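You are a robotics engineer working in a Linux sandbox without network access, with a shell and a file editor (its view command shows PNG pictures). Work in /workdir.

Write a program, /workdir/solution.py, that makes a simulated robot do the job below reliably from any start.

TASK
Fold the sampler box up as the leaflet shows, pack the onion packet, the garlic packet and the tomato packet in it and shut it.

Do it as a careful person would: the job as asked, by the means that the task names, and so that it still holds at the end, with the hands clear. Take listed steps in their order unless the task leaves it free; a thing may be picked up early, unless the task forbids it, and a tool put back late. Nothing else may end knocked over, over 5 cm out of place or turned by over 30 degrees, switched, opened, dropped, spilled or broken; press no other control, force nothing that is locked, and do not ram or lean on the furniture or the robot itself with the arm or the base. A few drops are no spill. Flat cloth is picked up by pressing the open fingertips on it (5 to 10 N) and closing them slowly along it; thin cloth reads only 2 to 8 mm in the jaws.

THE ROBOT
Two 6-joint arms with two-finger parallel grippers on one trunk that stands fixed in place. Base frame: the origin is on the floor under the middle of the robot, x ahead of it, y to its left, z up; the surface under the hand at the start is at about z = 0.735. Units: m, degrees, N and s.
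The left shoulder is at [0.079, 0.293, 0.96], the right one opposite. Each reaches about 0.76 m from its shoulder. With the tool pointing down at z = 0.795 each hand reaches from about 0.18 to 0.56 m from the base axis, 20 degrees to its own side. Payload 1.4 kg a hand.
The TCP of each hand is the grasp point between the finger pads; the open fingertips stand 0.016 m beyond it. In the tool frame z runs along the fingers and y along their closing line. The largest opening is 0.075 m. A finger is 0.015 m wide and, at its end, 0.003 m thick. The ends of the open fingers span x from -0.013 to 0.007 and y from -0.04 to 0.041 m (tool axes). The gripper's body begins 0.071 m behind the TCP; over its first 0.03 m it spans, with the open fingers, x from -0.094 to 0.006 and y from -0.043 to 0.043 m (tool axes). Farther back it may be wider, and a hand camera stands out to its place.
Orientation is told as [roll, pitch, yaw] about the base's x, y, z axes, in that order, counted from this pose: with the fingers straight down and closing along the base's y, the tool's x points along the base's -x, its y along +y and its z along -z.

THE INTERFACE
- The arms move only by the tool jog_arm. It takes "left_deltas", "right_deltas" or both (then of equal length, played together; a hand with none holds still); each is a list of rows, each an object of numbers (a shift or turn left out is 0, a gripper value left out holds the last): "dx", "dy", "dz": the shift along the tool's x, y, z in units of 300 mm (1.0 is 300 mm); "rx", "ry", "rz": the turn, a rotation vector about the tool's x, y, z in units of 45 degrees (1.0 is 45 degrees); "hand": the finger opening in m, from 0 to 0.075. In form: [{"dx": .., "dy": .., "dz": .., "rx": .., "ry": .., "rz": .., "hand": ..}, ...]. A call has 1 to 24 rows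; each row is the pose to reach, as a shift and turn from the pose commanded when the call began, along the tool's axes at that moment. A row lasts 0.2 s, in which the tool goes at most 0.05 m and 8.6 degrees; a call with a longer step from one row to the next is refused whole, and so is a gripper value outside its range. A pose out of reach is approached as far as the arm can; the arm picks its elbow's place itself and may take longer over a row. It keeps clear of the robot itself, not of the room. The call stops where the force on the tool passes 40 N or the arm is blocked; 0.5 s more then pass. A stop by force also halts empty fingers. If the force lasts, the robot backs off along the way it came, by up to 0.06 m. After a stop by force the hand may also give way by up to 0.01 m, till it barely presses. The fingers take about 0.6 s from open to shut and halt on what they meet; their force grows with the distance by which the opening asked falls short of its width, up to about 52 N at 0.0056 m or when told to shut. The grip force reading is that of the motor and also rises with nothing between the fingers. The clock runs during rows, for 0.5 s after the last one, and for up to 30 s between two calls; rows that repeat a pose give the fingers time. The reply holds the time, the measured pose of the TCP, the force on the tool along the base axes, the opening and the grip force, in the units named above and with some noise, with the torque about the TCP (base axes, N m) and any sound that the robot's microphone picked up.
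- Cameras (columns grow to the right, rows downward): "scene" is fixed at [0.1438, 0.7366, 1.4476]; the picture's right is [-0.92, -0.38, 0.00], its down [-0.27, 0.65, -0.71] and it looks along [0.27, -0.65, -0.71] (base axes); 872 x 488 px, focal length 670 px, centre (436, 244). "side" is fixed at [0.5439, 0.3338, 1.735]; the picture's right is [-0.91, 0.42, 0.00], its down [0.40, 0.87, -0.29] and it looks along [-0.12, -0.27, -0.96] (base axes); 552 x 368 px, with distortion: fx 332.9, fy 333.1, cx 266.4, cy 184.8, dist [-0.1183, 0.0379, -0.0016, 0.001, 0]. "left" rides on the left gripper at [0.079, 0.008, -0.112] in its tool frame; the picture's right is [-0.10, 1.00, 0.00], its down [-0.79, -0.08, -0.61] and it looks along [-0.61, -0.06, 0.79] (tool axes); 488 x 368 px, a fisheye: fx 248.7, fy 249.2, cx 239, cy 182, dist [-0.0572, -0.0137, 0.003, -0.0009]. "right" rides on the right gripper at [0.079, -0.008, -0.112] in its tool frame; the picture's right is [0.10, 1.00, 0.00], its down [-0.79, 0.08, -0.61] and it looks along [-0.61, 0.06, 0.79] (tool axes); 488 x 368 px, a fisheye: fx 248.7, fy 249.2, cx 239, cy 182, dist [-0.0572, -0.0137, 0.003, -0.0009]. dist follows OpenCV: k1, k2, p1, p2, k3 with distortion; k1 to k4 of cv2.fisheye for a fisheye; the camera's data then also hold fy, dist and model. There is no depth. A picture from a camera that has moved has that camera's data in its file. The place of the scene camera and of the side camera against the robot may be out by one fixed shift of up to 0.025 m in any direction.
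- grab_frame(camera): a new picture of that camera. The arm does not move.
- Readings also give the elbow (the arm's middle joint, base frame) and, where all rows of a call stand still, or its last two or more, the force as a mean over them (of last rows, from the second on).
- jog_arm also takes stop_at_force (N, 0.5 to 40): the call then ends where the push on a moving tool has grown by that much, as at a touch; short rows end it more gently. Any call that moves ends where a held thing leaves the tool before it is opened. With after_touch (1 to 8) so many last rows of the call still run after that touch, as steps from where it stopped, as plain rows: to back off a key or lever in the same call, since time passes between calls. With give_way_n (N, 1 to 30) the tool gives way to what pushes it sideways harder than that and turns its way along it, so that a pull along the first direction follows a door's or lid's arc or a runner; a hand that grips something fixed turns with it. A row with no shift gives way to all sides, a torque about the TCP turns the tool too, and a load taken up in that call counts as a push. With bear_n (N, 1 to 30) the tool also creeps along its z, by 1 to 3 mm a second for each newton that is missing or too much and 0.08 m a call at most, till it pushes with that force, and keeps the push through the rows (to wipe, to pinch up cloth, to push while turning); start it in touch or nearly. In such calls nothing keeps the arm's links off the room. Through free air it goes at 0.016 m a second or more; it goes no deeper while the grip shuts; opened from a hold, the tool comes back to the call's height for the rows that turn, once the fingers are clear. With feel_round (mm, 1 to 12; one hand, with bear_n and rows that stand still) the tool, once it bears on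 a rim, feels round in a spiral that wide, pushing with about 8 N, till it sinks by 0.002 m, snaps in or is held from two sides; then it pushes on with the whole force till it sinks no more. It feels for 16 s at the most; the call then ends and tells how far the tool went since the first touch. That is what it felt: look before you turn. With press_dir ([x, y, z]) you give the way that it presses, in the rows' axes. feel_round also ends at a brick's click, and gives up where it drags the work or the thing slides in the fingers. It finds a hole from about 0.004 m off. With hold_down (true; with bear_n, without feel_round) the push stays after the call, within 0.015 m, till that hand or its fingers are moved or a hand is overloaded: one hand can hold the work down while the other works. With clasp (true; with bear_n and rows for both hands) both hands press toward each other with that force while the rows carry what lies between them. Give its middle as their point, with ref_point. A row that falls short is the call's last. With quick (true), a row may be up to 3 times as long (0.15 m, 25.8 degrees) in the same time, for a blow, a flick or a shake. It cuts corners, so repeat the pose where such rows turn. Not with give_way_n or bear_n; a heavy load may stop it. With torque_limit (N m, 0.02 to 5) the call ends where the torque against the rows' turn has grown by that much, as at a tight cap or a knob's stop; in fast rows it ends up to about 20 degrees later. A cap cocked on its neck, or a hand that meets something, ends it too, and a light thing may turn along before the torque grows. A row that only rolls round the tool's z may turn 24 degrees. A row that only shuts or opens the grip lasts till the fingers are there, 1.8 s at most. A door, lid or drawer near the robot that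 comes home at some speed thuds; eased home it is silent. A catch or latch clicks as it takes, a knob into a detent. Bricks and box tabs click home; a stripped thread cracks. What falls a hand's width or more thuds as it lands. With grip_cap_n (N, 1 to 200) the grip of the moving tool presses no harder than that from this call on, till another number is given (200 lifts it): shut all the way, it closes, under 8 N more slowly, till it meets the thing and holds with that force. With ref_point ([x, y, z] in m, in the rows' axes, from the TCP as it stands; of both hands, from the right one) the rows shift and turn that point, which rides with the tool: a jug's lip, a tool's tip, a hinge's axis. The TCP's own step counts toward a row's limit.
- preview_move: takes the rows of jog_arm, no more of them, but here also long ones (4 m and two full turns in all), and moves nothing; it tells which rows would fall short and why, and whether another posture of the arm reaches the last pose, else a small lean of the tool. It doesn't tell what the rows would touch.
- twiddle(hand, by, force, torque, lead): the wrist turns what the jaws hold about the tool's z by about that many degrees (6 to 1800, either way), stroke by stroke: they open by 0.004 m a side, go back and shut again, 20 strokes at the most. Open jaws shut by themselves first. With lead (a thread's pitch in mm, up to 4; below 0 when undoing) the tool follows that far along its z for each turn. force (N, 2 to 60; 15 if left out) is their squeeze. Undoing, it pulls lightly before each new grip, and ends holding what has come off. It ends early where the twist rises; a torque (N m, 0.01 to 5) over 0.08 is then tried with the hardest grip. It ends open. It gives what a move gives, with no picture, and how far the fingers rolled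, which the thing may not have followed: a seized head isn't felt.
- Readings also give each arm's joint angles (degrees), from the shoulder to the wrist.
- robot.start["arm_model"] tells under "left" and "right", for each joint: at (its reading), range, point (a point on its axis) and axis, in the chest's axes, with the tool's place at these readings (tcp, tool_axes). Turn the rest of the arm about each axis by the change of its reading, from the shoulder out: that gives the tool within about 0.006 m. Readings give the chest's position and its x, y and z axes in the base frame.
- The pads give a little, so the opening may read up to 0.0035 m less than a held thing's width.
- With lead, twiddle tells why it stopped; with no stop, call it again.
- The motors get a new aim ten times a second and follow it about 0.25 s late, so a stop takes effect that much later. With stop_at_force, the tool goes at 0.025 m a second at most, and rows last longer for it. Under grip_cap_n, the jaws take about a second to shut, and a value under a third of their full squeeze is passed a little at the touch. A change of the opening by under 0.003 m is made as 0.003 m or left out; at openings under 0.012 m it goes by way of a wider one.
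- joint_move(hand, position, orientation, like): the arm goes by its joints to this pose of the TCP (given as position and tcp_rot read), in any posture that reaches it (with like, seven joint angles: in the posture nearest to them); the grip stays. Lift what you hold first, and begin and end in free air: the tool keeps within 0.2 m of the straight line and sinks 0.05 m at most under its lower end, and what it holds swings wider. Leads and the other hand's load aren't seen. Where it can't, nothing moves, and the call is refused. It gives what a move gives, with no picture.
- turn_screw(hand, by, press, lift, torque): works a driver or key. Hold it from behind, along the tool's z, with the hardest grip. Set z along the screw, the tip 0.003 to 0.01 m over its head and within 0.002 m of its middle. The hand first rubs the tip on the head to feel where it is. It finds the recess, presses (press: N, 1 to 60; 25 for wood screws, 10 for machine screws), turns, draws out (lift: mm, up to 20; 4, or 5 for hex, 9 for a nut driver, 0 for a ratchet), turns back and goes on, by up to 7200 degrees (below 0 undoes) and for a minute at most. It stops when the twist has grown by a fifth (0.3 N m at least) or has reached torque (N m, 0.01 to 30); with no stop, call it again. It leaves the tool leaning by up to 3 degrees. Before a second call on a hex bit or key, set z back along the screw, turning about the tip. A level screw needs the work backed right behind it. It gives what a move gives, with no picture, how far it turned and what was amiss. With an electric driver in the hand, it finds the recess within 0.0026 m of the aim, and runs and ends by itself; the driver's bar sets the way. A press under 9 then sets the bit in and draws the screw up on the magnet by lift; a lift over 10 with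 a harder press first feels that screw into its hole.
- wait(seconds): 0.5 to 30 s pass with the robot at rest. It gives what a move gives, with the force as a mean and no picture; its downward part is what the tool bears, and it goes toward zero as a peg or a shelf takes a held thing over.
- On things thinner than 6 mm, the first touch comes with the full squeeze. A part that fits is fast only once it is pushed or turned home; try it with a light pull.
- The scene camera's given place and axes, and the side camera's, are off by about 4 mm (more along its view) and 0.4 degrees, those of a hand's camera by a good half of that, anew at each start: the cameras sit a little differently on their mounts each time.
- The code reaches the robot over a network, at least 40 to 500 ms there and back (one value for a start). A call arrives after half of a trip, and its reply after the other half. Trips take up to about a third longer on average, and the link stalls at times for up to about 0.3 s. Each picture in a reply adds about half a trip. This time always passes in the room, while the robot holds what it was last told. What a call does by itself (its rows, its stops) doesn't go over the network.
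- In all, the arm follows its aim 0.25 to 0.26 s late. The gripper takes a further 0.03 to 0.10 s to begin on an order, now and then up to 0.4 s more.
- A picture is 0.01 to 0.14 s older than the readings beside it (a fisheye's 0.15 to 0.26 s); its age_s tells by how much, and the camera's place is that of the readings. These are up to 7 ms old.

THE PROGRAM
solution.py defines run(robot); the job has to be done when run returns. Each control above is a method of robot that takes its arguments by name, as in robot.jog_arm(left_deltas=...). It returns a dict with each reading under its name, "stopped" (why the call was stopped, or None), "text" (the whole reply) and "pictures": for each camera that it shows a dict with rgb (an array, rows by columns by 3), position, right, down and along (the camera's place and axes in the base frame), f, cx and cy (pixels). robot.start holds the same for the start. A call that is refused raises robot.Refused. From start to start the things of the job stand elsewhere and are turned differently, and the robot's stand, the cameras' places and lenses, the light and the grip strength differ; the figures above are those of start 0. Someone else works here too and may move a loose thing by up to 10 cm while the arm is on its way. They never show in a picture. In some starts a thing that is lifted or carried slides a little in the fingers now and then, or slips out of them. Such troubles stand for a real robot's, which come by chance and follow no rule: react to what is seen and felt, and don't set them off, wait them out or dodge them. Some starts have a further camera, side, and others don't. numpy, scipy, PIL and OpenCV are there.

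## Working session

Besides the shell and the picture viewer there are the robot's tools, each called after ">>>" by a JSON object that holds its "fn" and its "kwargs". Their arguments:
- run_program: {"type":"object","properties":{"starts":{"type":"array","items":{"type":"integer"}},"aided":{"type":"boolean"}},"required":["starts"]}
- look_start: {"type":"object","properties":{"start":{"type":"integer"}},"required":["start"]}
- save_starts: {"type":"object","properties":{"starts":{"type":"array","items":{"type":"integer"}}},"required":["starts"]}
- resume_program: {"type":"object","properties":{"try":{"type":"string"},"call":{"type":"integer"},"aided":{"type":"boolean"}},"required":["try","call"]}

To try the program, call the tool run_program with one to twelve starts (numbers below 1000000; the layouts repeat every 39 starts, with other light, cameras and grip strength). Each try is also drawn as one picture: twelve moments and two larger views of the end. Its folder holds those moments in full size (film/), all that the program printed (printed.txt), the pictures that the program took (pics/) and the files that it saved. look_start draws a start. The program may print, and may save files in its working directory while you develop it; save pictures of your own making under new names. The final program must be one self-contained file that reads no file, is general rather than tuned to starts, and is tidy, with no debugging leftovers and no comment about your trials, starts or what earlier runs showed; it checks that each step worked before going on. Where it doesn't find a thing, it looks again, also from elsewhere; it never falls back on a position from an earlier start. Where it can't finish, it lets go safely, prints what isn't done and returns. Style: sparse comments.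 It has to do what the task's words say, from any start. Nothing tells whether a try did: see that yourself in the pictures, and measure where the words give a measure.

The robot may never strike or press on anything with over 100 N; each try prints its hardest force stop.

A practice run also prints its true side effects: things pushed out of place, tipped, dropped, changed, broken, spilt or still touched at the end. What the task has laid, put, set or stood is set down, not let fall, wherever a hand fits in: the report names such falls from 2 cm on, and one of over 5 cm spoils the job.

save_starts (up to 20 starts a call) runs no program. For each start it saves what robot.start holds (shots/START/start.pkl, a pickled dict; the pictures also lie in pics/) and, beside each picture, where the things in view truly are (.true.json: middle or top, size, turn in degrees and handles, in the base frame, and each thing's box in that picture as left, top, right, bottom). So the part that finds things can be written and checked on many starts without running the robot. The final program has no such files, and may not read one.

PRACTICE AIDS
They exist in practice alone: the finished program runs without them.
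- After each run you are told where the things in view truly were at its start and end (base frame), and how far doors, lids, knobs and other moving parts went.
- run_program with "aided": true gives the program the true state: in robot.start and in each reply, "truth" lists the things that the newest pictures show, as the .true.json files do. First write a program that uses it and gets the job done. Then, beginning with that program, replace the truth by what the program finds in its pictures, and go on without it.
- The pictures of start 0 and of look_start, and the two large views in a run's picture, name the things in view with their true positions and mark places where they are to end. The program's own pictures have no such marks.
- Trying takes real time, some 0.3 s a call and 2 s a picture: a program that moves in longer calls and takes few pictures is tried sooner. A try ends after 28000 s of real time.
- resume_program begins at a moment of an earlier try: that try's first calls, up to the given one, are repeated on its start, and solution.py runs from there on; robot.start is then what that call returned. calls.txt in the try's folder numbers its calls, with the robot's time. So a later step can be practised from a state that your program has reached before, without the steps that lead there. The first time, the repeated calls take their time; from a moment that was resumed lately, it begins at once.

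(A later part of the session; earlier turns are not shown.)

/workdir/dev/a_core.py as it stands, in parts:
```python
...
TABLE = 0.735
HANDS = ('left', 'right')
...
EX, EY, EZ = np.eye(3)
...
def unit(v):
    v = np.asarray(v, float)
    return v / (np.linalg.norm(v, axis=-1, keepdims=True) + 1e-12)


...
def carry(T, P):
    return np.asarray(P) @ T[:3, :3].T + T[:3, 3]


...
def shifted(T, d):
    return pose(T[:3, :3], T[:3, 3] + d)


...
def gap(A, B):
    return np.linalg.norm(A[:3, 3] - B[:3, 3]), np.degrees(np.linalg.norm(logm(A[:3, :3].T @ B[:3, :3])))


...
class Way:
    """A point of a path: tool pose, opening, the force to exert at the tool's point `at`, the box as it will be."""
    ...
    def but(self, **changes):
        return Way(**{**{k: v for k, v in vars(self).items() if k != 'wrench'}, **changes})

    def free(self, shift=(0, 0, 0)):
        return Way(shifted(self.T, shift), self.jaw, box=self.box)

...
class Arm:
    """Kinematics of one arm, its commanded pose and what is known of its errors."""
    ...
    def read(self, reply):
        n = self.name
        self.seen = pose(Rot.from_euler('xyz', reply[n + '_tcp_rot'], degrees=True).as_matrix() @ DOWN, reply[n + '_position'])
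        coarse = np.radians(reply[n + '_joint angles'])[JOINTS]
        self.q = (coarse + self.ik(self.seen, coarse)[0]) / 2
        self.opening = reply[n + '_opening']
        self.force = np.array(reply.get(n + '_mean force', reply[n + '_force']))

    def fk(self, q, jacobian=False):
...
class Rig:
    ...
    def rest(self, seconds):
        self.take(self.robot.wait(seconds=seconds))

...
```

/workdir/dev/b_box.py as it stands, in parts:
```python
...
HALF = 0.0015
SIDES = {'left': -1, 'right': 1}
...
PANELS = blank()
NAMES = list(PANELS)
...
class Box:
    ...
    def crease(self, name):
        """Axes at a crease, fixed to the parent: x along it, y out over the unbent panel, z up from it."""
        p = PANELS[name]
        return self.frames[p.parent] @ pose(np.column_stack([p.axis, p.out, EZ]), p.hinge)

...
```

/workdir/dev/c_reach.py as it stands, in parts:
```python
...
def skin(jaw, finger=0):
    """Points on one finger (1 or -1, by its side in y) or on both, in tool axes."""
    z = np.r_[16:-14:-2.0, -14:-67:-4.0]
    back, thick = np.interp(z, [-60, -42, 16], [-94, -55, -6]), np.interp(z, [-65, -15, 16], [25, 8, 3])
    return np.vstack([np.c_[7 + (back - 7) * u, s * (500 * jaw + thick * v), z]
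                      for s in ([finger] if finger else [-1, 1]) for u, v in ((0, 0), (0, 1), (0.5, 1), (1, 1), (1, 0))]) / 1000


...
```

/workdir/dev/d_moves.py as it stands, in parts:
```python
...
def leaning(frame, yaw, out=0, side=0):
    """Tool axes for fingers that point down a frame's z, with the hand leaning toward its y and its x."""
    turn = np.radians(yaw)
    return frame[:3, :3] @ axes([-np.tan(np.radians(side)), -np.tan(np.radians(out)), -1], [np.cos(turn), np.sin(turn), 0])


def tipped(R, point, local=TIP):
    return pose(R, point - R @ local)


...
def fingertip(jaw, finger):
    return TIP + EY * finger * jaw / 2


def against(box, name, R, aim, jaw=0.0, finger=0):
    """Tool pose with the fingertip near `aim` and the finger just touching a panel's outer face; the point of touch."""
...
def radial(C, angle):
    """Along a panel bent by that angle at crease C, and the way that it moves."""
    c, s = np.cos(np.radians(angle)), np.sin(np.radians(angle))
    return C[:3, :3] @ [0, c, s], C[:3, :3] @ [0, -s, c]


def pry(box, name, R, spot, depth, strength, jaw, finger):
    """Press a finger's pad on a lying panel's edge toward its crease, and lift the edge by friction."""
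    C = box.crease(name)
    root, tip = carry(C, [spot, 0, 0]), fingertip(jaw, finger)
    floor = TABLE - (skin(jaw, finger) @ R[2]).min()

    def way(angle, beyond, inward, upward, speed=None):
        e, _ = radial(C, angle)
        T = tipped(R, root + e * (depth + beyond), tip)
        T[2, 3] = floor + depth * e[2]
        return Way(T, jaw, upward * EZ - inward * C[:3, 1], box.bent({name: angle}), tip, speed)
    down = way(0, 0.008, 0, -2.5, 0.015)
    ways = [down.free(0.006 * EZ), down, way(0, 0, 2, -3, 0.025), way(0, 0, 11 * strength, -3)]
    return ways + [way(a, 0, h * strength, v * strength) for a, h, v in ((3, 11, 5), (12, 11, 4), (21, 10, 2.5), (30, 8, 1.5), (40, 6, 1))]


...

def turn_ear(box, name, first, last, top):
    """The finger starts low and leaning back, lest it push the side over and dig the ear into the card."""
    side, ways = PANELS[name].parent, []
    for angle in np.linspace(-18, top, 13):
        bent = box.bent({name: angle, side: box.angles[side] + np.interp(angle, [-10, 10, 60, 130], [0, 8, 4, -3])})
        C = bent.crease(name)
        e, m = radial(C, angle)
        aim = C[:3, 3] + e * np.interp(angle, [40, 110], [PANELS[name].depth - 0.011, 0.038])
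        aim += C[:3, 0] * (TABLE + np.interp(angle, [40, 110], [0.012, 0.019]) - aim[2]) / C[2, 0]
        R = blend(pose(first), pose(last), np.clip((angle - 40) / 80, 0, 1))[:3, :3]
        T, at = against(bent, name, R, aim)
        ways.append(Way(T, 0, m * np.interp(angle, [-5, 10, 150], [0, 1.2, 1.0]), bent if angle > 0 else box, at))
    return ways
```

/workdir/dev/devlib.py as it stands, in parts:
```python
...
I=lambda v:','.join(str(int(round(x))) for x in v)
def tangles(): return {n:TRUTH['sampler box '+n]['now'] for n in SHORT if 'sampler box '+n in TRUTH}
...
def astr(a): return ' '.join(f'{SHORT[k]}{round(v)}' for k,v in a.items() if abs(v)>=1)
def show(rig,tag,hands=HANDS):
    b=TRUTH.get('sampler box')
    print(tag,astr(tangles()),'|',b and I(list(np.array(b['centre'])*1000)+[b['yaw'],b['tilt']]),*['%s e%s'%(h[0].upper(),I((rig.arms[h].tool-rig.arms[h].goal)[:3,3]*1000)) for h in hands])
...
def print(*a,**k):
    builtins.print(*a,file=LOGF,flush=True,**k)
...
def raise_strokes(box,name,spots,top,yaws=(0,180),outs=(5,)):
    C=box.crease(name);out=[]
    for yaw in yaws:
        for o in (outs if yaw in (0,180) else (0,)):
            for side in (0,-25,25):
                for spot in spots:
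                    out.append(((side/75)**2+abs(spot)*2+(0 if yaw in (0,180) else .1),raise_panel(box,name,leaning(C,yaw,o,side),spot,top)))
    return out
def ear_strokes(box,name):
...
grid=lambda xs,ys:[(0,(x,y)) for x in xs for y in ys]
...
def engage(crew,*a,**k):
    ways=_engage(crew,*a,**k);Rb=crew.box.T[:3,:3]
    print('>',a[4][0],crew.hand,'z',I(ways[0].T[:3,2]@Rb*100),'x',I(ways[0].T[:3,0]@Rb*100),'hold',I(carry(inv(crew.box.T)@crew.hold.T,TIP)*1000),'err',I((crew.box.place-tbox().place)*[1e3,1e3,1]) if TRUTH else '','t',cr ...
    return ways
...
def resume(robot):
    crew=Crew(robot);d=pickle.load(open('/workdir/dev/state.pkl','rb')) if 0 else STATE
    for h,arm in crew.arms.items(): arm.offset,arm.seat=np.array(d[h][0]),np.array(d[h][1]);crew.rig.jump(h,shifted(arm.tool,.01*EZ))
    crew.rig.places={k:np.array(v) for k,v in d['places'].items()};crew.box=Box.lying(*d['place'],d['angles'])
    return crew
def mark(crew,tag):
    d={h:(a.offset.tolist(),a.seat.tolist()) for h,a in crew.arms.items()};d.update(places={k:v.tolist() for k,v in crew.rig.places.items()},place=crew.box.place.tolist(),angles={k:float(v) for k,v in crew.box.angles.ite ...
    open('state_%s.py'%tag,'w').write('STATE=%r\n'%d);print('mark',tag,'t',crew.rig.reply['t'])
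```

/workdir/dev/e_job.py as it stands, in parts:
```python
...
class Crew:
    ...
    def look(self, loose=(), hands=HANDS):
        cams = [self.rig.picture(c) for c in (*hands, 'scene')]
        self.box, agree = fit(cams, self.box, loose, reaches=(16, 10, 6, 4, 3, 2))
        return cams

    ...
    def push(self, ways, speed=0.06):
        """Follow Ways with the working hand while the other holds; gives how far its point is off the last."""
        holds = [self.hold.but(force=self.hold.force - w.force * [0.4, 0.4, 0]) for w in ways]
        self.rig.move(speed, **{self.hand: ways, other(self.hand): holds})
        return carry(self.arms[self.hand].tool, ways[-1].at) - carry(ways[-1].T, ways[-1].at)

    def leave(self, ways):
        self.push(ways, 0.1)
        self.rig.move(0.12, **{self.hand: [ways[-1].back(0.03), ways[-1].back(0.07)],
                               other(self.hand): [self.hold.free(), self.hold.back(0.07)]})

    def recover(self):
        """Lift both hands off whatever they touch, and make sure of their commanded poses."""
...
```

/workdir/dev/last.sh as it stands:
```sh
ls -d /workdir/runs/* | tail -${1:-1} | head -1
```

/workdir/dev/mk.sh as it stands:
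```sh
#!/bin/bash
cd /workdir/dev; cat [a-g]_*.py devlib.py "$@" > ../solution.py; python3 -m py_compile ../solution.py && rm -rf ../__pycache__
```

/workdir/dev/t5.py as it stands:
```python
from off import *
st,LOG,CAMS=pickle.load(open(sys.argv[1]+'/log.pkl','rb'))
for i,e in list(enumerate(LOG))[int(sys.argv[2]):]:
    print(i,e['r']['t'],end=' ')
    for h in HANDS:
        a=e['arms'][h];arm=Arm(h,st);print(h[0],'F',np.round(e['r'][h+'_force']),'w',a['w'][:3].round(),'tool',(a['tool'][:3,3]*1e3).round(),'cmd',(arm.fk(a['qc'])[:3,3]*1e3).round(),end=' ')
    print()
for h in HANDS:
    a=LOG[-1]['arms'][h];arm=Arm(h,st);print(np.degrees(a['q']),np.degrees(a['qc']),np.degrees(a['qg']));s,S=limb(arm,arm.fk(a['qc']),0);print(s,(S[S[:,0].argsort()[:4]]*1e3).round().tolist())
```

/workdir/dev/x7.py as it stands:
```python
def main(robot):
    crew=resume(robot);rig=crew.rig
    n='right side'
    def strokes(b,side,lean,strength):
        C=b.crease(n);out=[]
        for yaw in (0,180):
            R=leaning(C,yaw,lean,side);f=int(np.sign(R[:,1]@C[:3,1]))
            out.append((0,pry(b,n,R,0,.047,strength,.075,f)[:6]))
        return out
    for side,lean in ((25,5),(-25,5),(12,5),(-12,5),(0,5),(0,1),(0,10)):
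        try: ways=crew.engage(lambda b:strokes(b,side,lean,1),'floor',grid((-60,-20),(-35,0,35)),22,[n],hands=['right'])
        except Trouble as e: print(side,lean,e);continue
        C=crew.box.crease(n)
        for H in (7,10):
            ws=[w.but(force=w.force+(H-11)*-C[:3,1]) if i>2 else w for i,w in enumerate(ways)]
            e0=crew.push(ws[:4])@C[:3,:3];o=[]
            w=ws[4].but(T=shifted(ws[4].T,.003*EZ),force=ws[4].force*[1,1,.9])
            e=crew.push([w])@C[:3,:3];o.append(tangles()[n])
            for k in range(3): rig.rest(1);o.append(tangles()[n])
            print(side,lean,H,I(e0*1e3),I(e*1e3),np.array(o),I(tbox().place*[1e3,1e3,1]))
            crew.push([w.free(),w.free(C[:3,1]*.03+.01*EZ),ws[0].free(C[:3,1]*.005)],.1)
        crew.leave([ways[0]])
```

```bash
cd /workdir/dev; python3 t5.py $(./last.sh) -3; tail -3 $(./last.sh)/calls.txt; python3 - <<'E'
from off import *
for d in ('023_start4','022_start4','019_start4','018_start4','017_start36','021_start4'):
    st,LOG,CAMS=pickle.load(open(f'/workdir/runs/{d}/log.pkl','rb'));arms={h:Arm(h,st) for h in HANDS}
    rows=[]
    for p,e in zip(LOG,LOG[1:]):
        for h in HANDS:
            a,b=e['arms'][h],p['arms'][h];fk=arms[h].fk
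            c,ca=gap(fk(a['qc']),fk(b['qc']));m,ma=gap(fk(a['q']),fk(b['q']));l,la=gap(fk(a['q']),fk(a['qc']))
            if c>.025 and m<.012: rows.append((I([m*1e3,ma]) if 0 else (round(m*1e3),round(ma)),'cmd',round(c*1e3),round(ca),'lag',round(l*1e3),round(la),h,round(e['r']['t']-p['r']['t'],1),bool(e['r']['stopped'])))
    print(d);[print(*r) for r in sorted(rows)[:6]]
st,LOG,CAMS=pickle.load(open(f'/workdir/runs/023_start4/log.pkl','rb'));print(LOG[-1]['r']['text'])
E
```

```text
4 56.9 l F [ 0.  3. 23.] w [  0.   0. -22.] tool [390. 235. 749.] cmd [375. 254. 704.] r F [-1.  0.  2.] w [0. 0. 0.] tool [344.  55. 781.] cmd [339.  57. 773.] 
5 60.1 l F [ 1.  5. 24.] w [ -1.  -3. -22.] tool [390. 234. 749.] cmd [369. 243. 707.] r F [ -4. -12.   6.] w [ 2.  7. -3.] tool [346.  66. 758.] cmd [357. 124. 773.] 
6 61.9 l F [1. 1. 4.] w [ -1.  -3. -22.] tool [392. 234. 751.] cmd [369. 243. 707.] r F [ 0. -1. -1.] w [2. 7. 4.] tool [346.  63. 762.] cmd [374. 139. 825.] 
[  0.2  42.7 105.   34.7  63.5 -12.7] [  1.5  48.4 107.7  28.5  69.2 -13.7] [  0.5  42.3 104.7  34.7  63.2 -12.5]
47.192445301328775 [[146.0, 298.0, 1018.0, 45.0], [212.0, 296.0, 1077.0, 45.0], [277.0, 295.0, 1135.0, 50.0], [297.0, 307.0, 820.0, 23.0]]
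[ 54.8  45.9  91.3  28.  109.8  66.4] [ 55.9  42.4  88.   17.6 108.2  68.3] [ 54.6  45.8  91.7  26.9 110.4  66.1]
46.27951206009716 [[105.0, -234.0, 1025.0, 45.0], [138.0, -185.0, 1090.0, 45.0], [171.0, -136.0, 1155.0, 50.0], [203.0, -89.0, 1126.0, 42.0]]
33 56.9 s jog_arm
34 60.1 s jog_arm
35 61.9 s jog_arm
023_start4
(5, 1) cmd 57 6 lag 97 18 right 1.8 True
(10, 1) cmd 59 10 lag 53 8 left 2.4 False
022_start4
(4, 1) cmd 59 6 lag 135 25 right 1.9 True
(11, 1) cmd 71 12 lag 64 10 left 2.5 False
019_start4
(3, 0) cmd 37 7 lag 99 14 right 3.0 False
(5, 1) cmd 37 7 lag 99 14 right 2.9 False
(11, 1) cmd 94 14 lag 84 12 right 2.3 False
(12, 2) cmd 98 15 lag 86 13 right 2.3 False
018_start4
(7, 0) cmd 51 7 lag 45 6 right 2.0 False
(8, 1) cmd 48 7 lag 41 5 right 2.0 False
(12, 1) cmd 66 5 lag 63 3 left 2.4 False
017_start36
021_start4
(3, 1) cmd 42 10 lag 68 13 left 1.3 False
t: 61.9
left_position: [0.3878, 0.2331, 0.7537]
left_tcp_rot: [-26.4, -3.2, -11.6]
left_force: [1.1, 1.1, 3.5]
left_wrist_torque: [0.0, -0.07, -0.01]
left_opening: 0.0
left_grip_force: 44.1
left_joint angles: [0.2, 42.7, 0.0, 105.0, 34.7, 63.5, -12.7]
left_elbow: [0.2592, 0.299, 1.1539]
right_position: [0.3431, 0.0702, 0.7643]
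right_tcp_rot: [6.5, -23.7, -15.5]
right_force: [0.3, -0.6, -1.2]
right_wrist_torque: [0.09, -0.01, 0.04]
right_opening: 0.075
right_grip_force: 0.1
right_joint angles: [54.8, 45.9, 0.0, 91.3, 27.9, 109.8, 66.3]
right_elbow: [0.1811, -0.129, 1.1439]
left joints allow a turn about the tool's z of: [110.0, -130.0]
right joints allow a turn about the tool's z of: [50.0, -190.0]
chest position: [0.0002, -0.0, 0.9598]
chest axes: [[1.0, 0.0, 0.0001], [0.0, 1.0, 0.0], [-0.0001, 0.0, 1.0]]
stops so far: 1
stopped in row 3 (right hand): the arm was blocked (hand on something outside); the commanded pose is now the measured one
```

```bash
cd /workdir/dev; python3 - <<'E'
s=open('x7.py').read()
s=s.replace("            e=crew.push([w])","            crew.push([ws[3].but(force=(w.force+ws[3].force)/2)]);e=crew.push([w])")
open('x7.py','w').write(s)
E
./mk.sh x7.py s4_survey.py
```

```text
(no output)
```

>>> {"fn": "resume_program", "kwargs": {"try": "runs/020_start4", "call": 25, "aided": true}}

```text
start 4: the program ran to its end; ended at 63 s after 11 calls; force stops 0; side effects: sampler is still touched; picture: runs/024_start4/film.png
truly, at the start (base frame, m): sampler box middle [0.376, 0.166, 0.736], turned -103.0 degrees; onion packet middle [0.359, -0.12, 0.751], turned -35.0 degrees; sampler box inside top [0.378, 0.166, 0.738], turned -103.0 degrees; garlic packet middle [0.433, -0.167, 0.751], turned -32.0 degrees; tomato packet middle [0.508, -0.213, 0.751], turned -29.0 degrees; sampler box right front ear middle [0.257, 0.07, 0.736], turned to -0.0 degrees (shut 90.0, open 0.0); sampler box right side middle [0.349, 0.049, 0.736], turned to 0.0 degrees (shut 90.0, open 0.0); sampler box front wall middle [0.286, 0.187, 0.736], turned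 to -0.0 degrees (shut 90.0, open 0.0); packet tray middle [0.433, -0.167, 0.74], turned -122.0 degrees; sampler box wall top middle [0.259, 0.193, 0.736], turned to -0.0 degrees (shut 90.0, open 0.0); sampler box inner wall middle [0.234, 0.199, 0.736], turned to -0.0 degrees (shut 90.0, open 0.0); sampler box right back ear middle [0.439, 0.029, 0.736], turned to 0.0 degrees (shut 90.0, open 0.0); sampler box back wall middle [0.467, 0.146, 0.736], turned to -0.0 degrees (shut 90.0, open 0.0); sampler box left front ear middle [0.31, 0.304, 0.736], turned to -0.0 degrees (shut 90.0, open 0.0); sampler box left side middle [0.403, 0.284, 0.736], turned to 0.0 degrees (shut 90.0, open 0.0); sampler box left back ear middle [0.493, 0.263, 0.736], turned to 0.0 degrees (shut 90.0, open 0.0)
truly, at the end (base frame, m): sampler box middle [0.376, 0.166, 0.736], turned -103.0 degrees; onion packet middle [0.359, -0.12, 0.751], turned -35.0 degrees; sampler box inside top [0.378, 0.166, 0.738], turned -103.0 degrees; garlic packet middle [0.433, -0.167, 0.751], turned -32.0 degrees; tomato packet middle [0.508, -0.213, 0.751], turned -29.0 degrees; sampler box right side middle [0.349, 0.049, 0.737], turned to 1.2 degrees (shut 90.0, open 0.0); sampler box left side middle [0.403, 0.284, 0.737], turned to 0.1 degrees (shut 90.0, open 0.0); sampler box right front ear middle [0.257, 0.07, 0.737], turned to -0.0 degrees (shut 90.0, open 0.0); sampler box right back ear middle [0.439, 0.029, 0.737], turned to 0.0 degrees (shut 90.0, open 0.0); sampler box left front ear middle [0.31, 0.304, 0.737], turned to 0.0 degrees (shut 90.0, open 0.0); sampler box left back ear middle [0.493, 0.263, 0.737], turned to 0.1 degrees (shut 90.0, open 0.0); sampler box front wall middle [0.286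, 0.187, 0.737], turned to 0.0 degrees (shut 90.0, open 0.0); sampler box back wall middle [0.467, 0.146, 0.736], turned to 0.0 degrees (shut 90.0, open 0.0); sampler box wall top middle [0.259, 0.193, 0.737], turned to -0.0 degrees (shut 90.0, open 0.0); sampler box inner wall middle [0.234, 0.199, 0.737], turned to -0.0 degrees (shut 90.0, open 0.0); sampler box left lid wing middle [0.579, 0.233, 0.737], turned to 0.0 degrees (shut 90.0, open 0.0)
truly, parts that move: sampler box right front ear turns from 90 (shut) to 0 (open) degrees: -0 at the start, -0 to -0 on the way, -0 at the end; sampler box right side turns from 90 (shut) to 0 (open) degrees: 0 at the start, 0 to 2 on the way, 1.2 at the end; sampler box front wall turns from 90 (shut) to 0 (open) degrees: -0 at the start, -0 to -0 on the way, 0 at the end; sampler box wall top turns from 90 (shut) to 0 (open) degrees: -0 at the start, -0 to -0 on the way, -0 at the end; sampler box inner wall turns from 90 (shut) to 0 (open) degrees: -0 at the start, -0 to -0 on the way, -0 at the end; sampler box right back ear turns from 90 (shut) to 0 (open) degrees: 0 at the start, 0 to 0 on the way, 0 at the end; sampler box back wall turns from 90 (shut) to 0 (open) degrees: -0 at the start, -0 to 0.1 on the way, 0 at the end; sampler box left front ear turns from 90 (shut) to 0 (open) degrees: -0 at the start, -0 to -0 on the way, 0 at the end
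```

```bash
cd /workdir/dev; cat $(./last.sh)/log.txt
```

```text
> right side right z -8,42,-90 x -4,-91,-42 hold -60,0,3 err 5,0,0 t 56.8
Traceback (most recent call last):
  File "solution.py", line 1098, in run
    try: main(robot)
         ~~~~^^^^^^^
  File "solution.py", line 1150, in main
    crew.push([ws[3].but(force=(w.force+ws[3].force)/2)]);e=crew.push([w])@C[:3,:3];o.append(tangles()[n])
                                                            ~~~~~~~~~^^^^^
  File "solution.py", line 1044, in push
    self.rig.move(speed, **{self.hand: ways, other(self.hand): holds})
    ~~~~~~~~~~~~~^^^^^^^^^^^^^^^^^^^^^^^^^^^^^^^^^^^^^^^^^^^^^^^^^^^^^
  File "solution.py", line 281, in move
    self.follow(steps)
    ~~~~~~~~~~~^^^^^^^
  File "solution.py", line 303, in follow
    self.send(rows)
    ~~~~~~~~~^^^^^^
  File "solution.py", line 258, in send
    raise Trouble(amiss)
<run_path>.Trouble: stopped in row 3 (right hand): the arm was blocked (hand on something outside); the commanded pose is now the measured one
```

```bash
cd /workdir/dev; cat > x7.py <<'E'
def main(robot):
    crew=resume(robot);rig=crew.rig
    n='right side'
    def strokes(b,side,lean,strength):
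        C=b.crease(n);out=[]
        for yaw in (0,180):
            R=leaning(C,yaw,lean,side);f=int(np.sign(R[:,1]@C[:3,1]))
            out.append((0,pry(b,n,R,0,.047,strength,.075,f)[:6]))
        return out
    for side,lean in ((25,5),(12,5),(-12,5),(0,5),(0,1),(0,10)):
      try:
        ways=crew.engage(lambda b:strokes(b,side,lean,1),'floor',grid((-60,-20),(-35,0,35)),22,[n],hands=['right'])
        C=crew.box.crease(n)
        for H in (7,10):
            ws=[w.but(force=w.force+(H-11)*-C[:3,1]) if i>2 else w for i,w in enumerate(ways)]
            e0=crew.push(ws[:4])@C[:3,:3];o=[];F0=crew.arms['right'].force@C[:3,:3]
            w=ws[4].but(T=shifted(ws[4].T,.004*EZ),force=ws[4].force*[1,1,.8])
            e=crew.push([w],.015)@C[:3,:3];o.append(tangles()[n]);F=crew.arms['right'].force@C[:3,:3]
            for k in range(3): rig.rest(1);o.append(tangles()[n])
            print(side,lean,H,I(e0*1e3),I(e*1e3),np.array(o),I(F0),I(F))
            crew.push([w.free(),w.free(C[:3,1]*.03+.01*EZ),ws[0].free(C[:3,1]*.005)],.1)
        crew.leave([ways[0]])
      except Trouble as e: print(side,lean,e);crew.recover()
E
./mk.sh x7.py s4_survey.py
```

```text
(no output)
```

>>> {"fn": "resume_program", "kwargs": {"try": "runs/020_start4", "call": 25, "aided": true}}

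```text
start 4: the program ran to its end; ended at 211 s after 99 calls; force stops 0; side effects: none; picture: runs/025_start4/film.png
truly, at the start (base frame, m): sampler box middle [0.376, 0.166, 0.736], turned -103.0 degrees; onion packet middle [0.359, -0.12, 0.751], turned -35.0 degrees; sampler box inside top [0.378, 0.166, 0.738], turned -103.0 degrees; garlic packet middle [0.433, -0.167, 0.751], turned -32.0 degrees; tomato packet middle [0.508, -0.213, 0.751], turned -29.0 degrees; sampler box right front ear middle [0.257, 0.07, 0.736], turned to -0.0 degrees (shut 90.0, open 0.0); sampler box right side middle [0.349, 0.049, 0.736], turned to 0.0 degrees (shut 90.0, open 0.0); sampler box front wall middle [0.286, 0.187, 0.736], turned to -0.0 degrees (shut 90.0, open 0.0); packet tray middle [0.433, -0.167, 0.74], turned -122.0 degrees; sampler box wall top middle [0.259, 0.193, 0.736], turned to -0.0 degrees (shut 90.0, open 0.0); sampler box inner wall middle [0.234, 0.199, 0.736], turned to -0.0 degrees (shut 90.0, open 0.0); sampler box right back ear middle [0.439, 0.029, 0.736], turned to 0.0 degrees (shut 90.0, open 0.0); sampler box back wall middle [0.467, 0.146, 0.736], turned to -0.0 degrees (shut 90.0, open 0.0); sampler box left front ear middle [0.31, 0.304, 0.736], turned to -0.0 degrees (shut 90.0, open 0.0); sampler box left side middle [0.403, 0.284, 0.736], turned to 0.0 degrees (shut 90.0, open 0.0); sampler box left back ear middle [0.493, 0.263, 0.736], turned to 0.0 degrees (shut 90.0, open 0.0)
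truly, at the end (base frame, m): sampler box middle [0.378, 0.168, 0.736], turned -102.0 degrees; onion packet middle [0.359, -0.12, 0.751], turned -35.0 degrees; sampler box inside top [0.38, 0.168, 0.738], turned -102.0 degrees; garlic packet middle [0.433, -0.167, 0.751], turned -32.0 degrees; tomato packet middle [0.508, -0.213, 0.751], turned -29.0 degrees; sampler box right side middle [0.354, 0.051, 0.737], turned to 1.1 degrees (shut 90.0, open 0.0); sampler box front wall middle [0.287, 0.187, 0.737], turned to 0.1 degrees (shut 90.0, open 0.0); sampler box left front ear middle [0.309, 0.305, 0.737], turned to 0.0 degrees (shut 90.0, open 0.0); sampler box left side middle [0.402, 0.286, 0.737], turned to 0.1 degrees (shut 90.0, open 0.0); sampler box wall top middle [0.261, 0.193, 0.737], turned to -0.0 degrees (shut 90.0, open 0.0); sampler box right back ear middle [0.444, 0.032, 0.737], turned to 0.0 degrees (shut 90.0, open 0.0); sampler box right front ear middle [0.261, 0.07, 0.737], turned to 0.0 degrees (shut 90.0, open 0.0); sampler box inner wall middle [0.235, 0.198, 0.737], turned to -0.0 degrees (shut 90.0, open 0.0); sampler box back wall middle [0.469, 0.15, 0.737], turned to 0.0 degrees (shut 90.0, open 0.0); sampler box left back ear middle [0.493, 0.267, 0.737], turned to 0.1 degrees (shut 90.0, open 0.0); sampler box right lid wing middle [0.535, 0.024, 0.737], turned to -0.0 degrees (shut 90.0, open 0.0)
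truly, parts that move: sampler box right front ear turns from 90 (shut) to 0 (open) degrees: -0 at the start, -0 to -0 on the way, 0 at the end; sampler box right side turns from 90 (shut) to 0 (open) degrees: 0 at the start, 0 to 8.8 on the way, 1.1 at the end; sampler box front wall turns from 90 (shut) to 0 (open) degrees: -0 at the start, -0 to 0.1 on the way, 0.1 at the end; sampler box wall top turns from 90 (shut) to 0 (open) degrees: -0 at the start, -0 to -0 on the way, -0 at the end; sampler box inner wall turns from 90 (shut) to 0 (open) degrees: -0 at the start, -0 to -0 on the way, -0 at the end; sampler box right back ear turns from 90 (shut) to 0 (open) degrees: 0 at the start, 0 to 0 on the way, 0 at the end; sampler box back wall turns from 90 (shut) to 0 (open) degrees: -0 at the start, -0 to 0.1 on the way, 0 at the end; sampler box left front ear turns from 90 (shut) to 0 (open) degrees: -0 at the start, -0 to -0 on the way, 0 at the end
```

```bash
cd /workdir/dev; cat $(./last.sh)/log.txt
```

```text
> right side right z -8,42,-90 x -4,-91,-42 hold -60,0,3 err 5,0,0 t 56.7
25 5 stopped in row 8 (right hand): the arm was blocked (hand on something outside); the commanded pose is now the measured one
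> right side right z -9,21,-97 x -2,-98,-21 hold -60,-35,4 err 5,-2,0 t 78.4
12 5 7 4,-3,1 3,-4,0 [4.8 5.3 5.7 6.2] 4,14,4 1,8,-6
12 5 stopped in row 8 (right hand): the arm was blocked (hand on something outside); the commanded pose is now the measured one
> right side right z -9,-21,-97 x 2,-98,21 hold -60,-35,2 err 2,-2,-1 t 111.9
-12 5 7 -2,-3,1 -2,-4,1 [6.1 6.5 6.9 7.3] 3,13,4 -2,6,-6
-12 5 10 -2,-5,1 -3,-5,3 [7.6 8.  8.4 8.8] 7,19,4 -3,8,-5
> right side right z -9,0,-100 x 0,-100,0 hold -60,-35,4 err 3,-1,0 t 147.3
0 5 7 0,-2,1 -1,-3,1 [4.9 5.4 5.8 6.3] 3,11,4 -1,8,-4
0 5 stopped in row 8 (right hand): the arm was blocked (hand on something outside); the commanded pose is now the measured one
0 1 no way to set both hands to the right side
> right side right z -17,0,-98 x 0,-100,0 hold -60,-35,2 err 4,-1,0 t 185.7
0 10 7 2,-2,1 1,-3,2 [7.3 7.7 8.1 8.4] 4,13,4 -1,7,-6
0 10 stopped in row 8 (right hand): the arm was blocked (hand on something outside); the commanded pose is now the measured one
```

```bash
cd /workdir/dev; python3 - <<'E'
s=open('d_moves.py').read()
a=s.index('def pry(');b=s.index('def turn_ear(')
s=s[:a]+'''def pry(box, name, R, spot, depth, torque, jaw=0.075):
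    """Press a finger's pad on a lying panel's edge toward its crease, and lift the edge by friction."""
    C = box.crease(name)
    finger = int(np.sign(R[:, 1] @ C[:3, 1]))
    root, tip = carry(C, [spot, 0, 0]), fingertip(jaw, finger)
    floor, lift = TABLE - (skin(jaw, finger) @ R[2]).min(), torque / depth

    def way(angle, beyond, inward, upward, speed=None):
        e, _ = radial(C, angle)
        T = tipped(R, root + e * (depth + beyond), tip)
        T[2, 3] = floor + depth * e[2]
        return Way(T, jaw, upward * EZ - inward * C[:3, 1], box.bent({name: angle}), tip, speed)
    down = way(0, 0.008, 0, -2.5, 0.015)
    ways = [down.free(0.006 * EZ), down, way(0, 0, 2, -3, 0.025), way(0, 0, 8, -3)]
    return ways + [way(a, 0, h, v * lift) for a, h, v in ((3, 8, 1), (12, 8, 0.9), (21, 7, 0.4), (30, 6, 0.2), (40, 5, 0.1))]


def pushing(box, name, R, spot, radius, force, jaw=0.0, finger=0):
    """A finger against a panel's outer face, that far from its crease."""
    C = box.crease(name)
    e, m = radial(C, box.angles[name])
    T, at = against(box, name, R, carry(C, [spot, 0, 0]) + e * radius, jaw, finger)
    return Way(T, jaw, m * force, box, at)


def raise_panel(box, name, R, spot, top, jaw=0.075):
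    depth, finger = PANELS[name].depth, int(np.sign(R[:, 1] @ box.crease(name)[:3, 1]))
    ways = pry(box, name, R, spot, depth, 0.22)
    for angle in np.linspace(55, top, 10):
        radius = depth * np.interp(angle, [45, 80], [1, 0.72])
        ways.append(pushing(box.bent({name: angle}), name, R, spot, radius, np.interp(angle, [55, 160], [0.11, 0.14]) / radius, jaw, finger))
    return ways


def raise_front(box, R, spot):
    finger = int(np.sign(R[:, 1] @ box.crease('front wall')[:3, 1]))
    ways = pry(box, 'front wall', R, spot, 0.099, 0.33)
    return ways + [pushing(box.bent({'front wall': a}), 'inner wall', R, spot, r, 2, 0.075, finger) for a, r in ((55, 0.04), (70, 0.035), (85, 0.035))]


def roll_front(box, R, spot):
    """The leading finger pushes the wall up and its top over; then the jaws close on both layers as they go down."""
    finger, reach = -int(np.sign(R[:, 1] @ box.crease('front wall')[:3, 1])), 0.035
    jaw, ways = reach + 0.01, []
    for front, top, force in ((25, 0, 0), (45, 0, 0), (60, 0, 1), (75, 0, 1.5), (90, 0, 2), (90, 15, 6), (90, 35, 4), (90, 55, 4), (90, 75, 4), (90, 90, 5)):
        bent = box.bent({'front wall': front, 'wall top': top})
        ways.append(pushing(bent, 'inner wall', R, spot, reach - 0.02 * (front < 50), force, jaw, finger))
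    C = bent.crease('inner wall')
    for angle, force in ((15, 8), (30, 4.5), (45, 3.5), (60, 2.5), (75, 1), (88, 0)):
        e, m = radial(C, angle)
        point = carry(C, [spot, 0, 0]) + reach * e - HALF * m
        jaw = round((point @ box.T[:3, 1] - box.T[:3, 3] @ box.T[:3, 1]) + 0.0715, 4)
        tip = fingertip(jaw, finger)
        ways.append(Way(tipped(R, point, tip), jaw, -force * EZ, bent.bent({'inner wall': angle}), tip, 0.025))
    return ways


'''+s[b:]
open('d_moves.py','w').write(s)
s=open('devlib.py').read()
s=s.replace("for side in (0,-25,25):","for side in (0,-12,12):").replace("(side/75)**2+abs","(side/40)**2+abs")
s+='''
def prise(crew,ways,n):
    C=crew.box.crease(n)
    for k in range(4):
        e0=crew.push(ways[:4])@C[:3,:3];e=crew.push(ways[4:9])@C[:3,:3];print('  pass',I(e0*1e3),I(e*1e3),astr(tangles()))
        if e[1]>-.012: return True
        crew.push([ways[8].free(),ways[8].free(C[:3,1]*.04),ways[0].free(C[:3,1]*.005)],.1)
    crew.leave([ways[0]])
def press(crew,w,e,secs=2):
    m=unit(w.force)
    for k in range(2):
        print('  top',I(e*1e3),'along %.1f F %.1f'%(e@m*1e3,np.linalg.norm(w.force)),astr(tangles()))
        w=w.but(force=w.force-m*(e@m)*150);crew.push([w]);crew.rig.rest(secs);e=carry(crew.arms[crew.hand].tool,w.at)-carry(w.T,w.at)
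    print('  top',I(e*1e3),'along %.1f F %.1f'%(e@m*1e3,np.linalg.norm(w.force)),astr(tangles()))
def lift(crew,n,panel,spots,top,along):
    ways=crew.engage(lambda b:raise_strokes(b.bent({n:0}),n,along,top),panel,spots,22,[n]);C=crew.box.crease(n)
    if not prise(crew,ways,n): return
    press(crew,ways[-1],crew.push(ways[9:]))
    crew.leave([w.free() for w in ways[:8:-3]]+[ways[10].free(C[:3,1]*.015)]);show(crew.rig,'  left',[]);crew.box=crew.box.bent(tangles())
def ear(crew,n):
    ways=crew.engage(lambda b:ear_strokes(b,n),'floor',grid((-60,0,60),(-40,0,40)),16,[n])
    e=crew.push(ways[:8]);print('  mid',I(e*1e3),astr(tangles()));press(crew,ways[-1],crew.push(ways[8:]))
    crew.leave([w.free() for w in ways[:4:-2]]);show(crew.rig,'  left',[]);crew.box=crew.box.bent(tangles())
'''
open('devlib.py','w').write(s)
E
cat > x3.py <<'E'
def main(robot):
    crew=resume(robot);rig=crew.rig
    for side,s in SIDES.items(): lift(crew,side+' side','floor',grid((-s*60,-s*20),(-35,0,35)),143,(0,-.035,.035))
    mark(crew,'sides')
    for n in NAMES:
        if 'ear' in n and crew.box.angles[PANELS[n].parent]>60: ear(crew,n)
    crew.look();mark(crew,'ears')
E
./mk.sh x3.py s4_survey.py
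```

```text
(no output)
```

>>> {"fn": "resume_program", "kwargs": {"try": "runs/020_start4", "call": 25, "aided": true}}

```text
start 4: the program ran to its end; ended at 140 s after 46 calls; force stops 0; side effects: none; picture: runs/026_start4/film.png
truly, at the start (base frame, m): sampler box middle [0.376, 0.166, 0.736], turned -103.0 degrees; onion packet middle [0.359, -0.12, 0.751], turned -35.0 degrees; sampler box inside top [0.378, 0.166, 0.738], turned -103.0 degrees; garlic packet middle [0.433, -0.167, 0.751], turned -32.0 degrees; tomato packet middle [0.508, -0.213, 0.751], turned -29.0 degrees; sampler box right front ear middle [0.257, 0.07, 0.736], turned to -0.0 degrees (shut 90.0, open 0.0); sampler box right side middle [0.349, 0.049, 0.736], turned to 0.0 degrees (shut 90.0, open 0.0); sampler box front wall middle [0.286, 0.187, 0.736], turned to -0.0 degrees (shut 90.0, open 0.0); packet tray middle [0.433, -0.167, 0.74], turned -122.0 degrees; sampler box wall top middle [0.259, 0.193, 0.736], turned to -0.0 degrees (shut 90.0, open 0.0); sampler box inner wall middle [0.234, 0.199, 0.736], turned to -0.0 degrees (shut 90.0, open 0.0); sampler box right back ear middle [0.439, 0.029, 0.736], turned to 0.0 degrees (shut 90.0, open 0.0); sampler box back wall middle [0.467, 0.146, 0.736], turned to -0.0 degrees (shut 90.0, open 0.0); sampler box left front ear middle [0.31, 0.304, 0.736], turned to -0.0 degrees (shut 90.0, open 0.0); sampler box left side middle [0.403, 0.284, 0.736], turned to 0.0 degrees (shut 90.0, open 0.0); sampler box left back ear middle [0.493, 0.263, 0.736], turned to 0.0 degrees (shut 90.0, open 0.0)
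truly, at the end (base frame, m): sampler box middle [0.377, 0.167, 0.736], turned -103.0 degrees; onion packet middle [0.359, -0.12, 0.751], turned -35.0 degrees; sampler box inside top [0.378, 0.166, 0.738], turned -103.0 degrees; garlic packet middle [0.433, -0.167, 0.751], turned -32.0 degrees; tomato packet middle [0.508, -0.213, 0.751], turned -29.0 degrees; sampler box right side middle [0.349, 0.05, 0.737], turned to 0.0 degrees (shut 90.0, open 0.0); sampler box left side middle [0.405, 0.283, 0.737], turned to 0.6 degrees (shut 90.0, open 0.0); sampler box right front ear middle [0.256, 0.072, 0.737], turned to 0.0 degrees (shut 90.0, open 0.0); sampler box left back ear middle [0.494, 0.262, 0.737], turned to 0.1 degrees (shut 90.0, open 0.0); sampler box left front ear middle [0.312, 0.305, 0.737], turned to 0.0 degrees (shut 90.0, open 0.0); sampler box back wall middle [0.467, 0.145, 0.737], turned to 0.1 degrees (shut 90.0, open 0.0); sampler box right back ear middle [0.438, 0.029, 0.737], turned to 0.1 degrees (shut 90.0, open 0.0); sampler box front wall middle [0.286, 0.188, 0.737], turned to 0.1 degrees (shut 90.0, open 0.0); sampler box wall top middle [0.26, 0.194, 0.737], turned to -0.0 degrees (shut 90.0, open 0.0); sampler box inner wall middle [0.235, 0.201, 0.737], turned to -0.0 degrees (shut 90.0, open 0.0); sampler box left lid wing middle [0.58, 0.231, 0.737], turned to 0.0 degrees (shut 90.0, open 0.0)
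truly, parts that move: sampler box right front ear turns from 90 (shut) to 0 (open) degrees: -0 at the start, -0 to -0 on the way, 0 at the end; sampler box right side turns from 90 (shut) to 0 (open) degrees: 0 at the start, 0 to 0.1 on the way, 0 at the end; sampler box front wall turns from 90 (shut) to 0 (open) degrees: -0 at the start, -0 to 0.1 on the way, 0.1 at the end; sampler box wall top turns from 90 (shut) to 0 (open) degrees: -0 at the start, -0 to -0 on the way, -0 at the end; sampler box inner wall turns from 90 (shut) to 0 (open) degrees: -0 at the start, -0 to -0 on the way, -0 at the end; sampler box right back ear turns from 90 (shut) to 0 (open) degrees: 0 at the start, 0 to 0.1 on the way, 0.1 at the end; sampler box back wall turns from 90 (shut) to 0 (open) degrees: -0 at the start, -0 to 0.1 on the way, 0.1 at the end; sampler box left front ear turns from 90 (shut) to 0 (open) degrees: -0 at the start, -0 to -0 on the way, 0 at the end
```

```bash
cd /workdir/dev; cat $(./last.sh)/log.txt
```

```text
> left side left z 9,0,-100 x 0,-100,0 hold 60,-35,3 err 4,-1,0 t 59.0
  pass -1,-3,-2 -3,-31,-2 
  pass 1,-3,-2 -1,-28,-3 
  pass -1,-3,-2 -4,-29,-2 
  pass -1,-3,-2 -3,-28,-3 
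> right side right z -9,0,-100 x 0,100,0 hold -60,0,4 err 1,0,0 t 106.7
  pass 0,-4,2 -5,-41,7 
  pass 1,-5,2 -7,-43,11 
  pass 0,-5,2 -6,-42,9 
  pass 1,-5,2 -5,-43,9 
mark sides t 139.1
mark ears t 139.1
```

```bash
cd /workdir/dev; cat > x7.py <<'E'
def main(robot):
    crew=resume(robot);rig=crew.rig
    for n,s,split in (('left side',-1,1),('right side',1,0)):
      try:
        ways=crew.engage(lambda b:raise_strokes(b,n,(0,),143),'floor',grid((-60*s,-20*s),(-35,0,35)),22,[n])
        C=crew.box.crease(n);arm=crew.arms[crew.hand]
        ways=[w.but(force=w.force+C[:3,1]) if 2<i<6 else w for i,w in enumerate(ways)]
        for k in range(2):
            e0=crew.push(ways[:4])@C[:3,:3];print(I(e0*1e3),I(arm.force@C[:3,:3]))
            for ws in ([[w] for w in ways[4:9]] if split else [ways[4:9]]):
                e=crew.push(ws,.015)@C[:3,:3];print('  ',ws[-1].box.angles[n],I(e*1e3),round(tangles()[n],1),I(arm.force@C[:3,:3]))
            if e[1]>-.012: break
            crew.push([ways[8].free(),ways[8].free(C[:3,1]*.04),ways[0].free(C[:3,1]*.005)],.1)
        crew.leave([ways[8].free(C[:3,1]*.03)]);crew.box=crew.box.bent(tangles())
      except Trouble as e: print(e);crew.recover()
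E
./mk.sh x7.py s4_survey.py
```

```text
(no output)
```

>>> {"fn": "resume_program", "kwargs": {"try": "runs/020_start4", "call": 25, "aided": true}}

```text
start 4: the program ran to its end; ended at 124 s after 38 calls; force stops 0; side effects: none; picture: runs/027_start4/film.png
truly, at the start (base frame, m): sampler box middle [0.376, 0.166, 0.736], turned -103.0 degrees; onion packet middle [0.359, -0.12, 0.751], turned -35.0 degrees; sampler box inside top [0.378, 0.166, 0.738], turned -103.0 degrees; garlic packet middle [0.433, -0.167, 0.751], turned -32.0 degrees; tomato packet middle [0.508, -0.213, 0.751], turned -29.0 degrees; sampler box right front ear middle [0.257, 0.07, 0.736], turned to -0.0 degrees (shut 90.0, open 0.0); sampler box right side middle [0.349, 0.049, 0.736], turned to 0.0 degrees (shut 90.0, open 0.0); sampler box front wall middle [0.286, 0.187, 0.736], turned to -0.0 degrees (shut 90.0, open 0.0); packet tray middle [0.433, -0.167, 0.74], turned -122.0 degrees; sampler box wall top middle [0.259, 0.193, 0.736], turned to -0.0 degrees (shut 90.0, open 0.0); sampler box inner wall middle [0.234, 0.199, 0.736], turned to -0.0 degrees (shut 90.0, open 0.0); sampler box right back ear middle [0.439, 0.029, 0.736], turned to 0.0 degrees (shut 90.0, open 0.0); sampler box back wall middle [0.467, 0.146, 0.736], turned to -0.0 degrees (shut 90.0, open 0.0); sampler box left front ear middle [0.31, 0.304, 0.736], turned to -0.0 degrees (shut 90.0, open 0.0); sampler box left side middle [0.403, 0.284, 0.736], turned to 0.0 degrees (shut 90.0, open 0.0); sampler box left back ear middle [0.493, 0.263, 0.736], turned to 0.0 degrees (shut 90.0, open 0.0)
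truly, at the end (base frame, m): sampler box middle [0.377, 0.167, 0.736], turned -103.0 degrees; onion packet middle [0.359, -0.12, 0.751], turned -35.0 degrees; sampler box inside top [0.379, 0.167, 0.738], turned -103.0 degrees; garlic packet middle [0.433, -0.167, 0.751], turned -32.0 degrees; tomato packet middle [0.508, -0.213, 0.751], turned -29.0 degrees; sampler box left side middle [0.404, 0.285, 0.737], turned to 0.1 degrees (shut 90.0, open 0.0); sampler box right side middle [0.35, 0.05, 0.737], turned to 0.0 degrees (shut 90.0, open 0.0); sampler box left back ear middle [0.494, 0.264, 0.737], turned to 0.1 degrees (shut 90.0, open 0.0); sampler box back wall middle [0.468, 0.147, 0.737], turned to 0.0 degrees (shut 90.0, open 0.0); sampler box right front ear middle [0.258, 0.072, 0.737], turned to 0.0 degrees (shut 90.0, open 0.0); sampler box left front ear middle [0.312, 0.306, 0.737], turned to 0.0 degrees (shut 90.0, open 0.0); sampler box right back ear middle [0.44, 0.03, 0.737], turned to 0.0 degrees (shut 90.0, open 0.0); sampler box front wall middle [0.287, 0.188, 0.737], turned to 0.0 degrees (shut 90.0, open 0.0); sampler box wall top middle [0.261, 0.194, 0.737], turned to -0.0 degrees (shut 90.0, open 0.0); sampler box left lid wing middle [0.581, 0.233, 0.737], turned to 0.0 degrees (shut 90.0, open 0.0); sampler box inner wall middle [0.235, 0.2, 0.737], turned to -0.0 degrees (shut 90.0, open 0.0)
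truly, parts that move: sampler box right front ear turns from 90 (shut) to 0 (open) degrees: -0 at the start, -0 to -0 on the way, 0 at the end; sampler box right side turns from 90 (shut) to 0 (open) degrees: 0 at the start, 0 to 0.1 on the way, 0 at the end; sampler box front wall turns from 90 (shut) to 0 (open) degrees: -0 at the start, -0 to -0 on the way, 0 at the end; sampler box wall top turns from 90 (shut) to 0 (open) degrees: -0 at the start, -0 to -0 on the way, -0 at the end; sampler box inner wall turns from 90 (shut) to 0 (open) degrees: -0 at the start, -0 to -0 on the way, -0 at the end; sampler box right back ear turns from 90 (shut) to 0 (open) degrees: 0 at the start, 0 to 0 on the way, 0 at the end; sampler box back wall turns from 90 (shut) to 0 (open) degrees: -0 at the start, -0 to 0.1 on the way, 0 at the end; sampler box left front ear turns from 90 (shut) to 0 (open) degrees: -0 at the start, -0 to -0 on the way, 0 at the end
```

```bash
cd /workdir/dev; cat $(./last.sh)/log.txt
```

```text
> left side left z 9,0,-100 x 0,-100,0 hold 60,-35,5 err 3,-1,0 t 58.6
-1,-3,-2 6,9,0
   3 -2,-2,1 6.2 1,7,-4
   12 -1,-26,5 -0.0 0,0,-3
   21 -5,-35,0 -0.0 0,1,-3
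   30 -5,-32,-3 -0.0 -1,1,-3
   40 -3,-29,-4 -0.0 -1,1,-4
-2,-2,-2 5,9,1
   3 -3,-2,2 6.5 2,8,-5
   12 -2,-2,1 13.9 -1,7,-5
   21 -4,-35,0 -0.0 0,1,-4
   30 -5,-32,-2 -0.0 0,1,-3
   40 -2,-29,-3 -0.0 0,1,-3
> right side right z -9,21,-97 x 2,98,21 hold -60,0,4 err 3,-1,0 t 99.6
5,-4,2 3,12,6
   40 -5,-44,16 0.0 0,5,-1
3,-4,2 1,13,5
   40 -5,-43,17 0.0 0,4,-2
```

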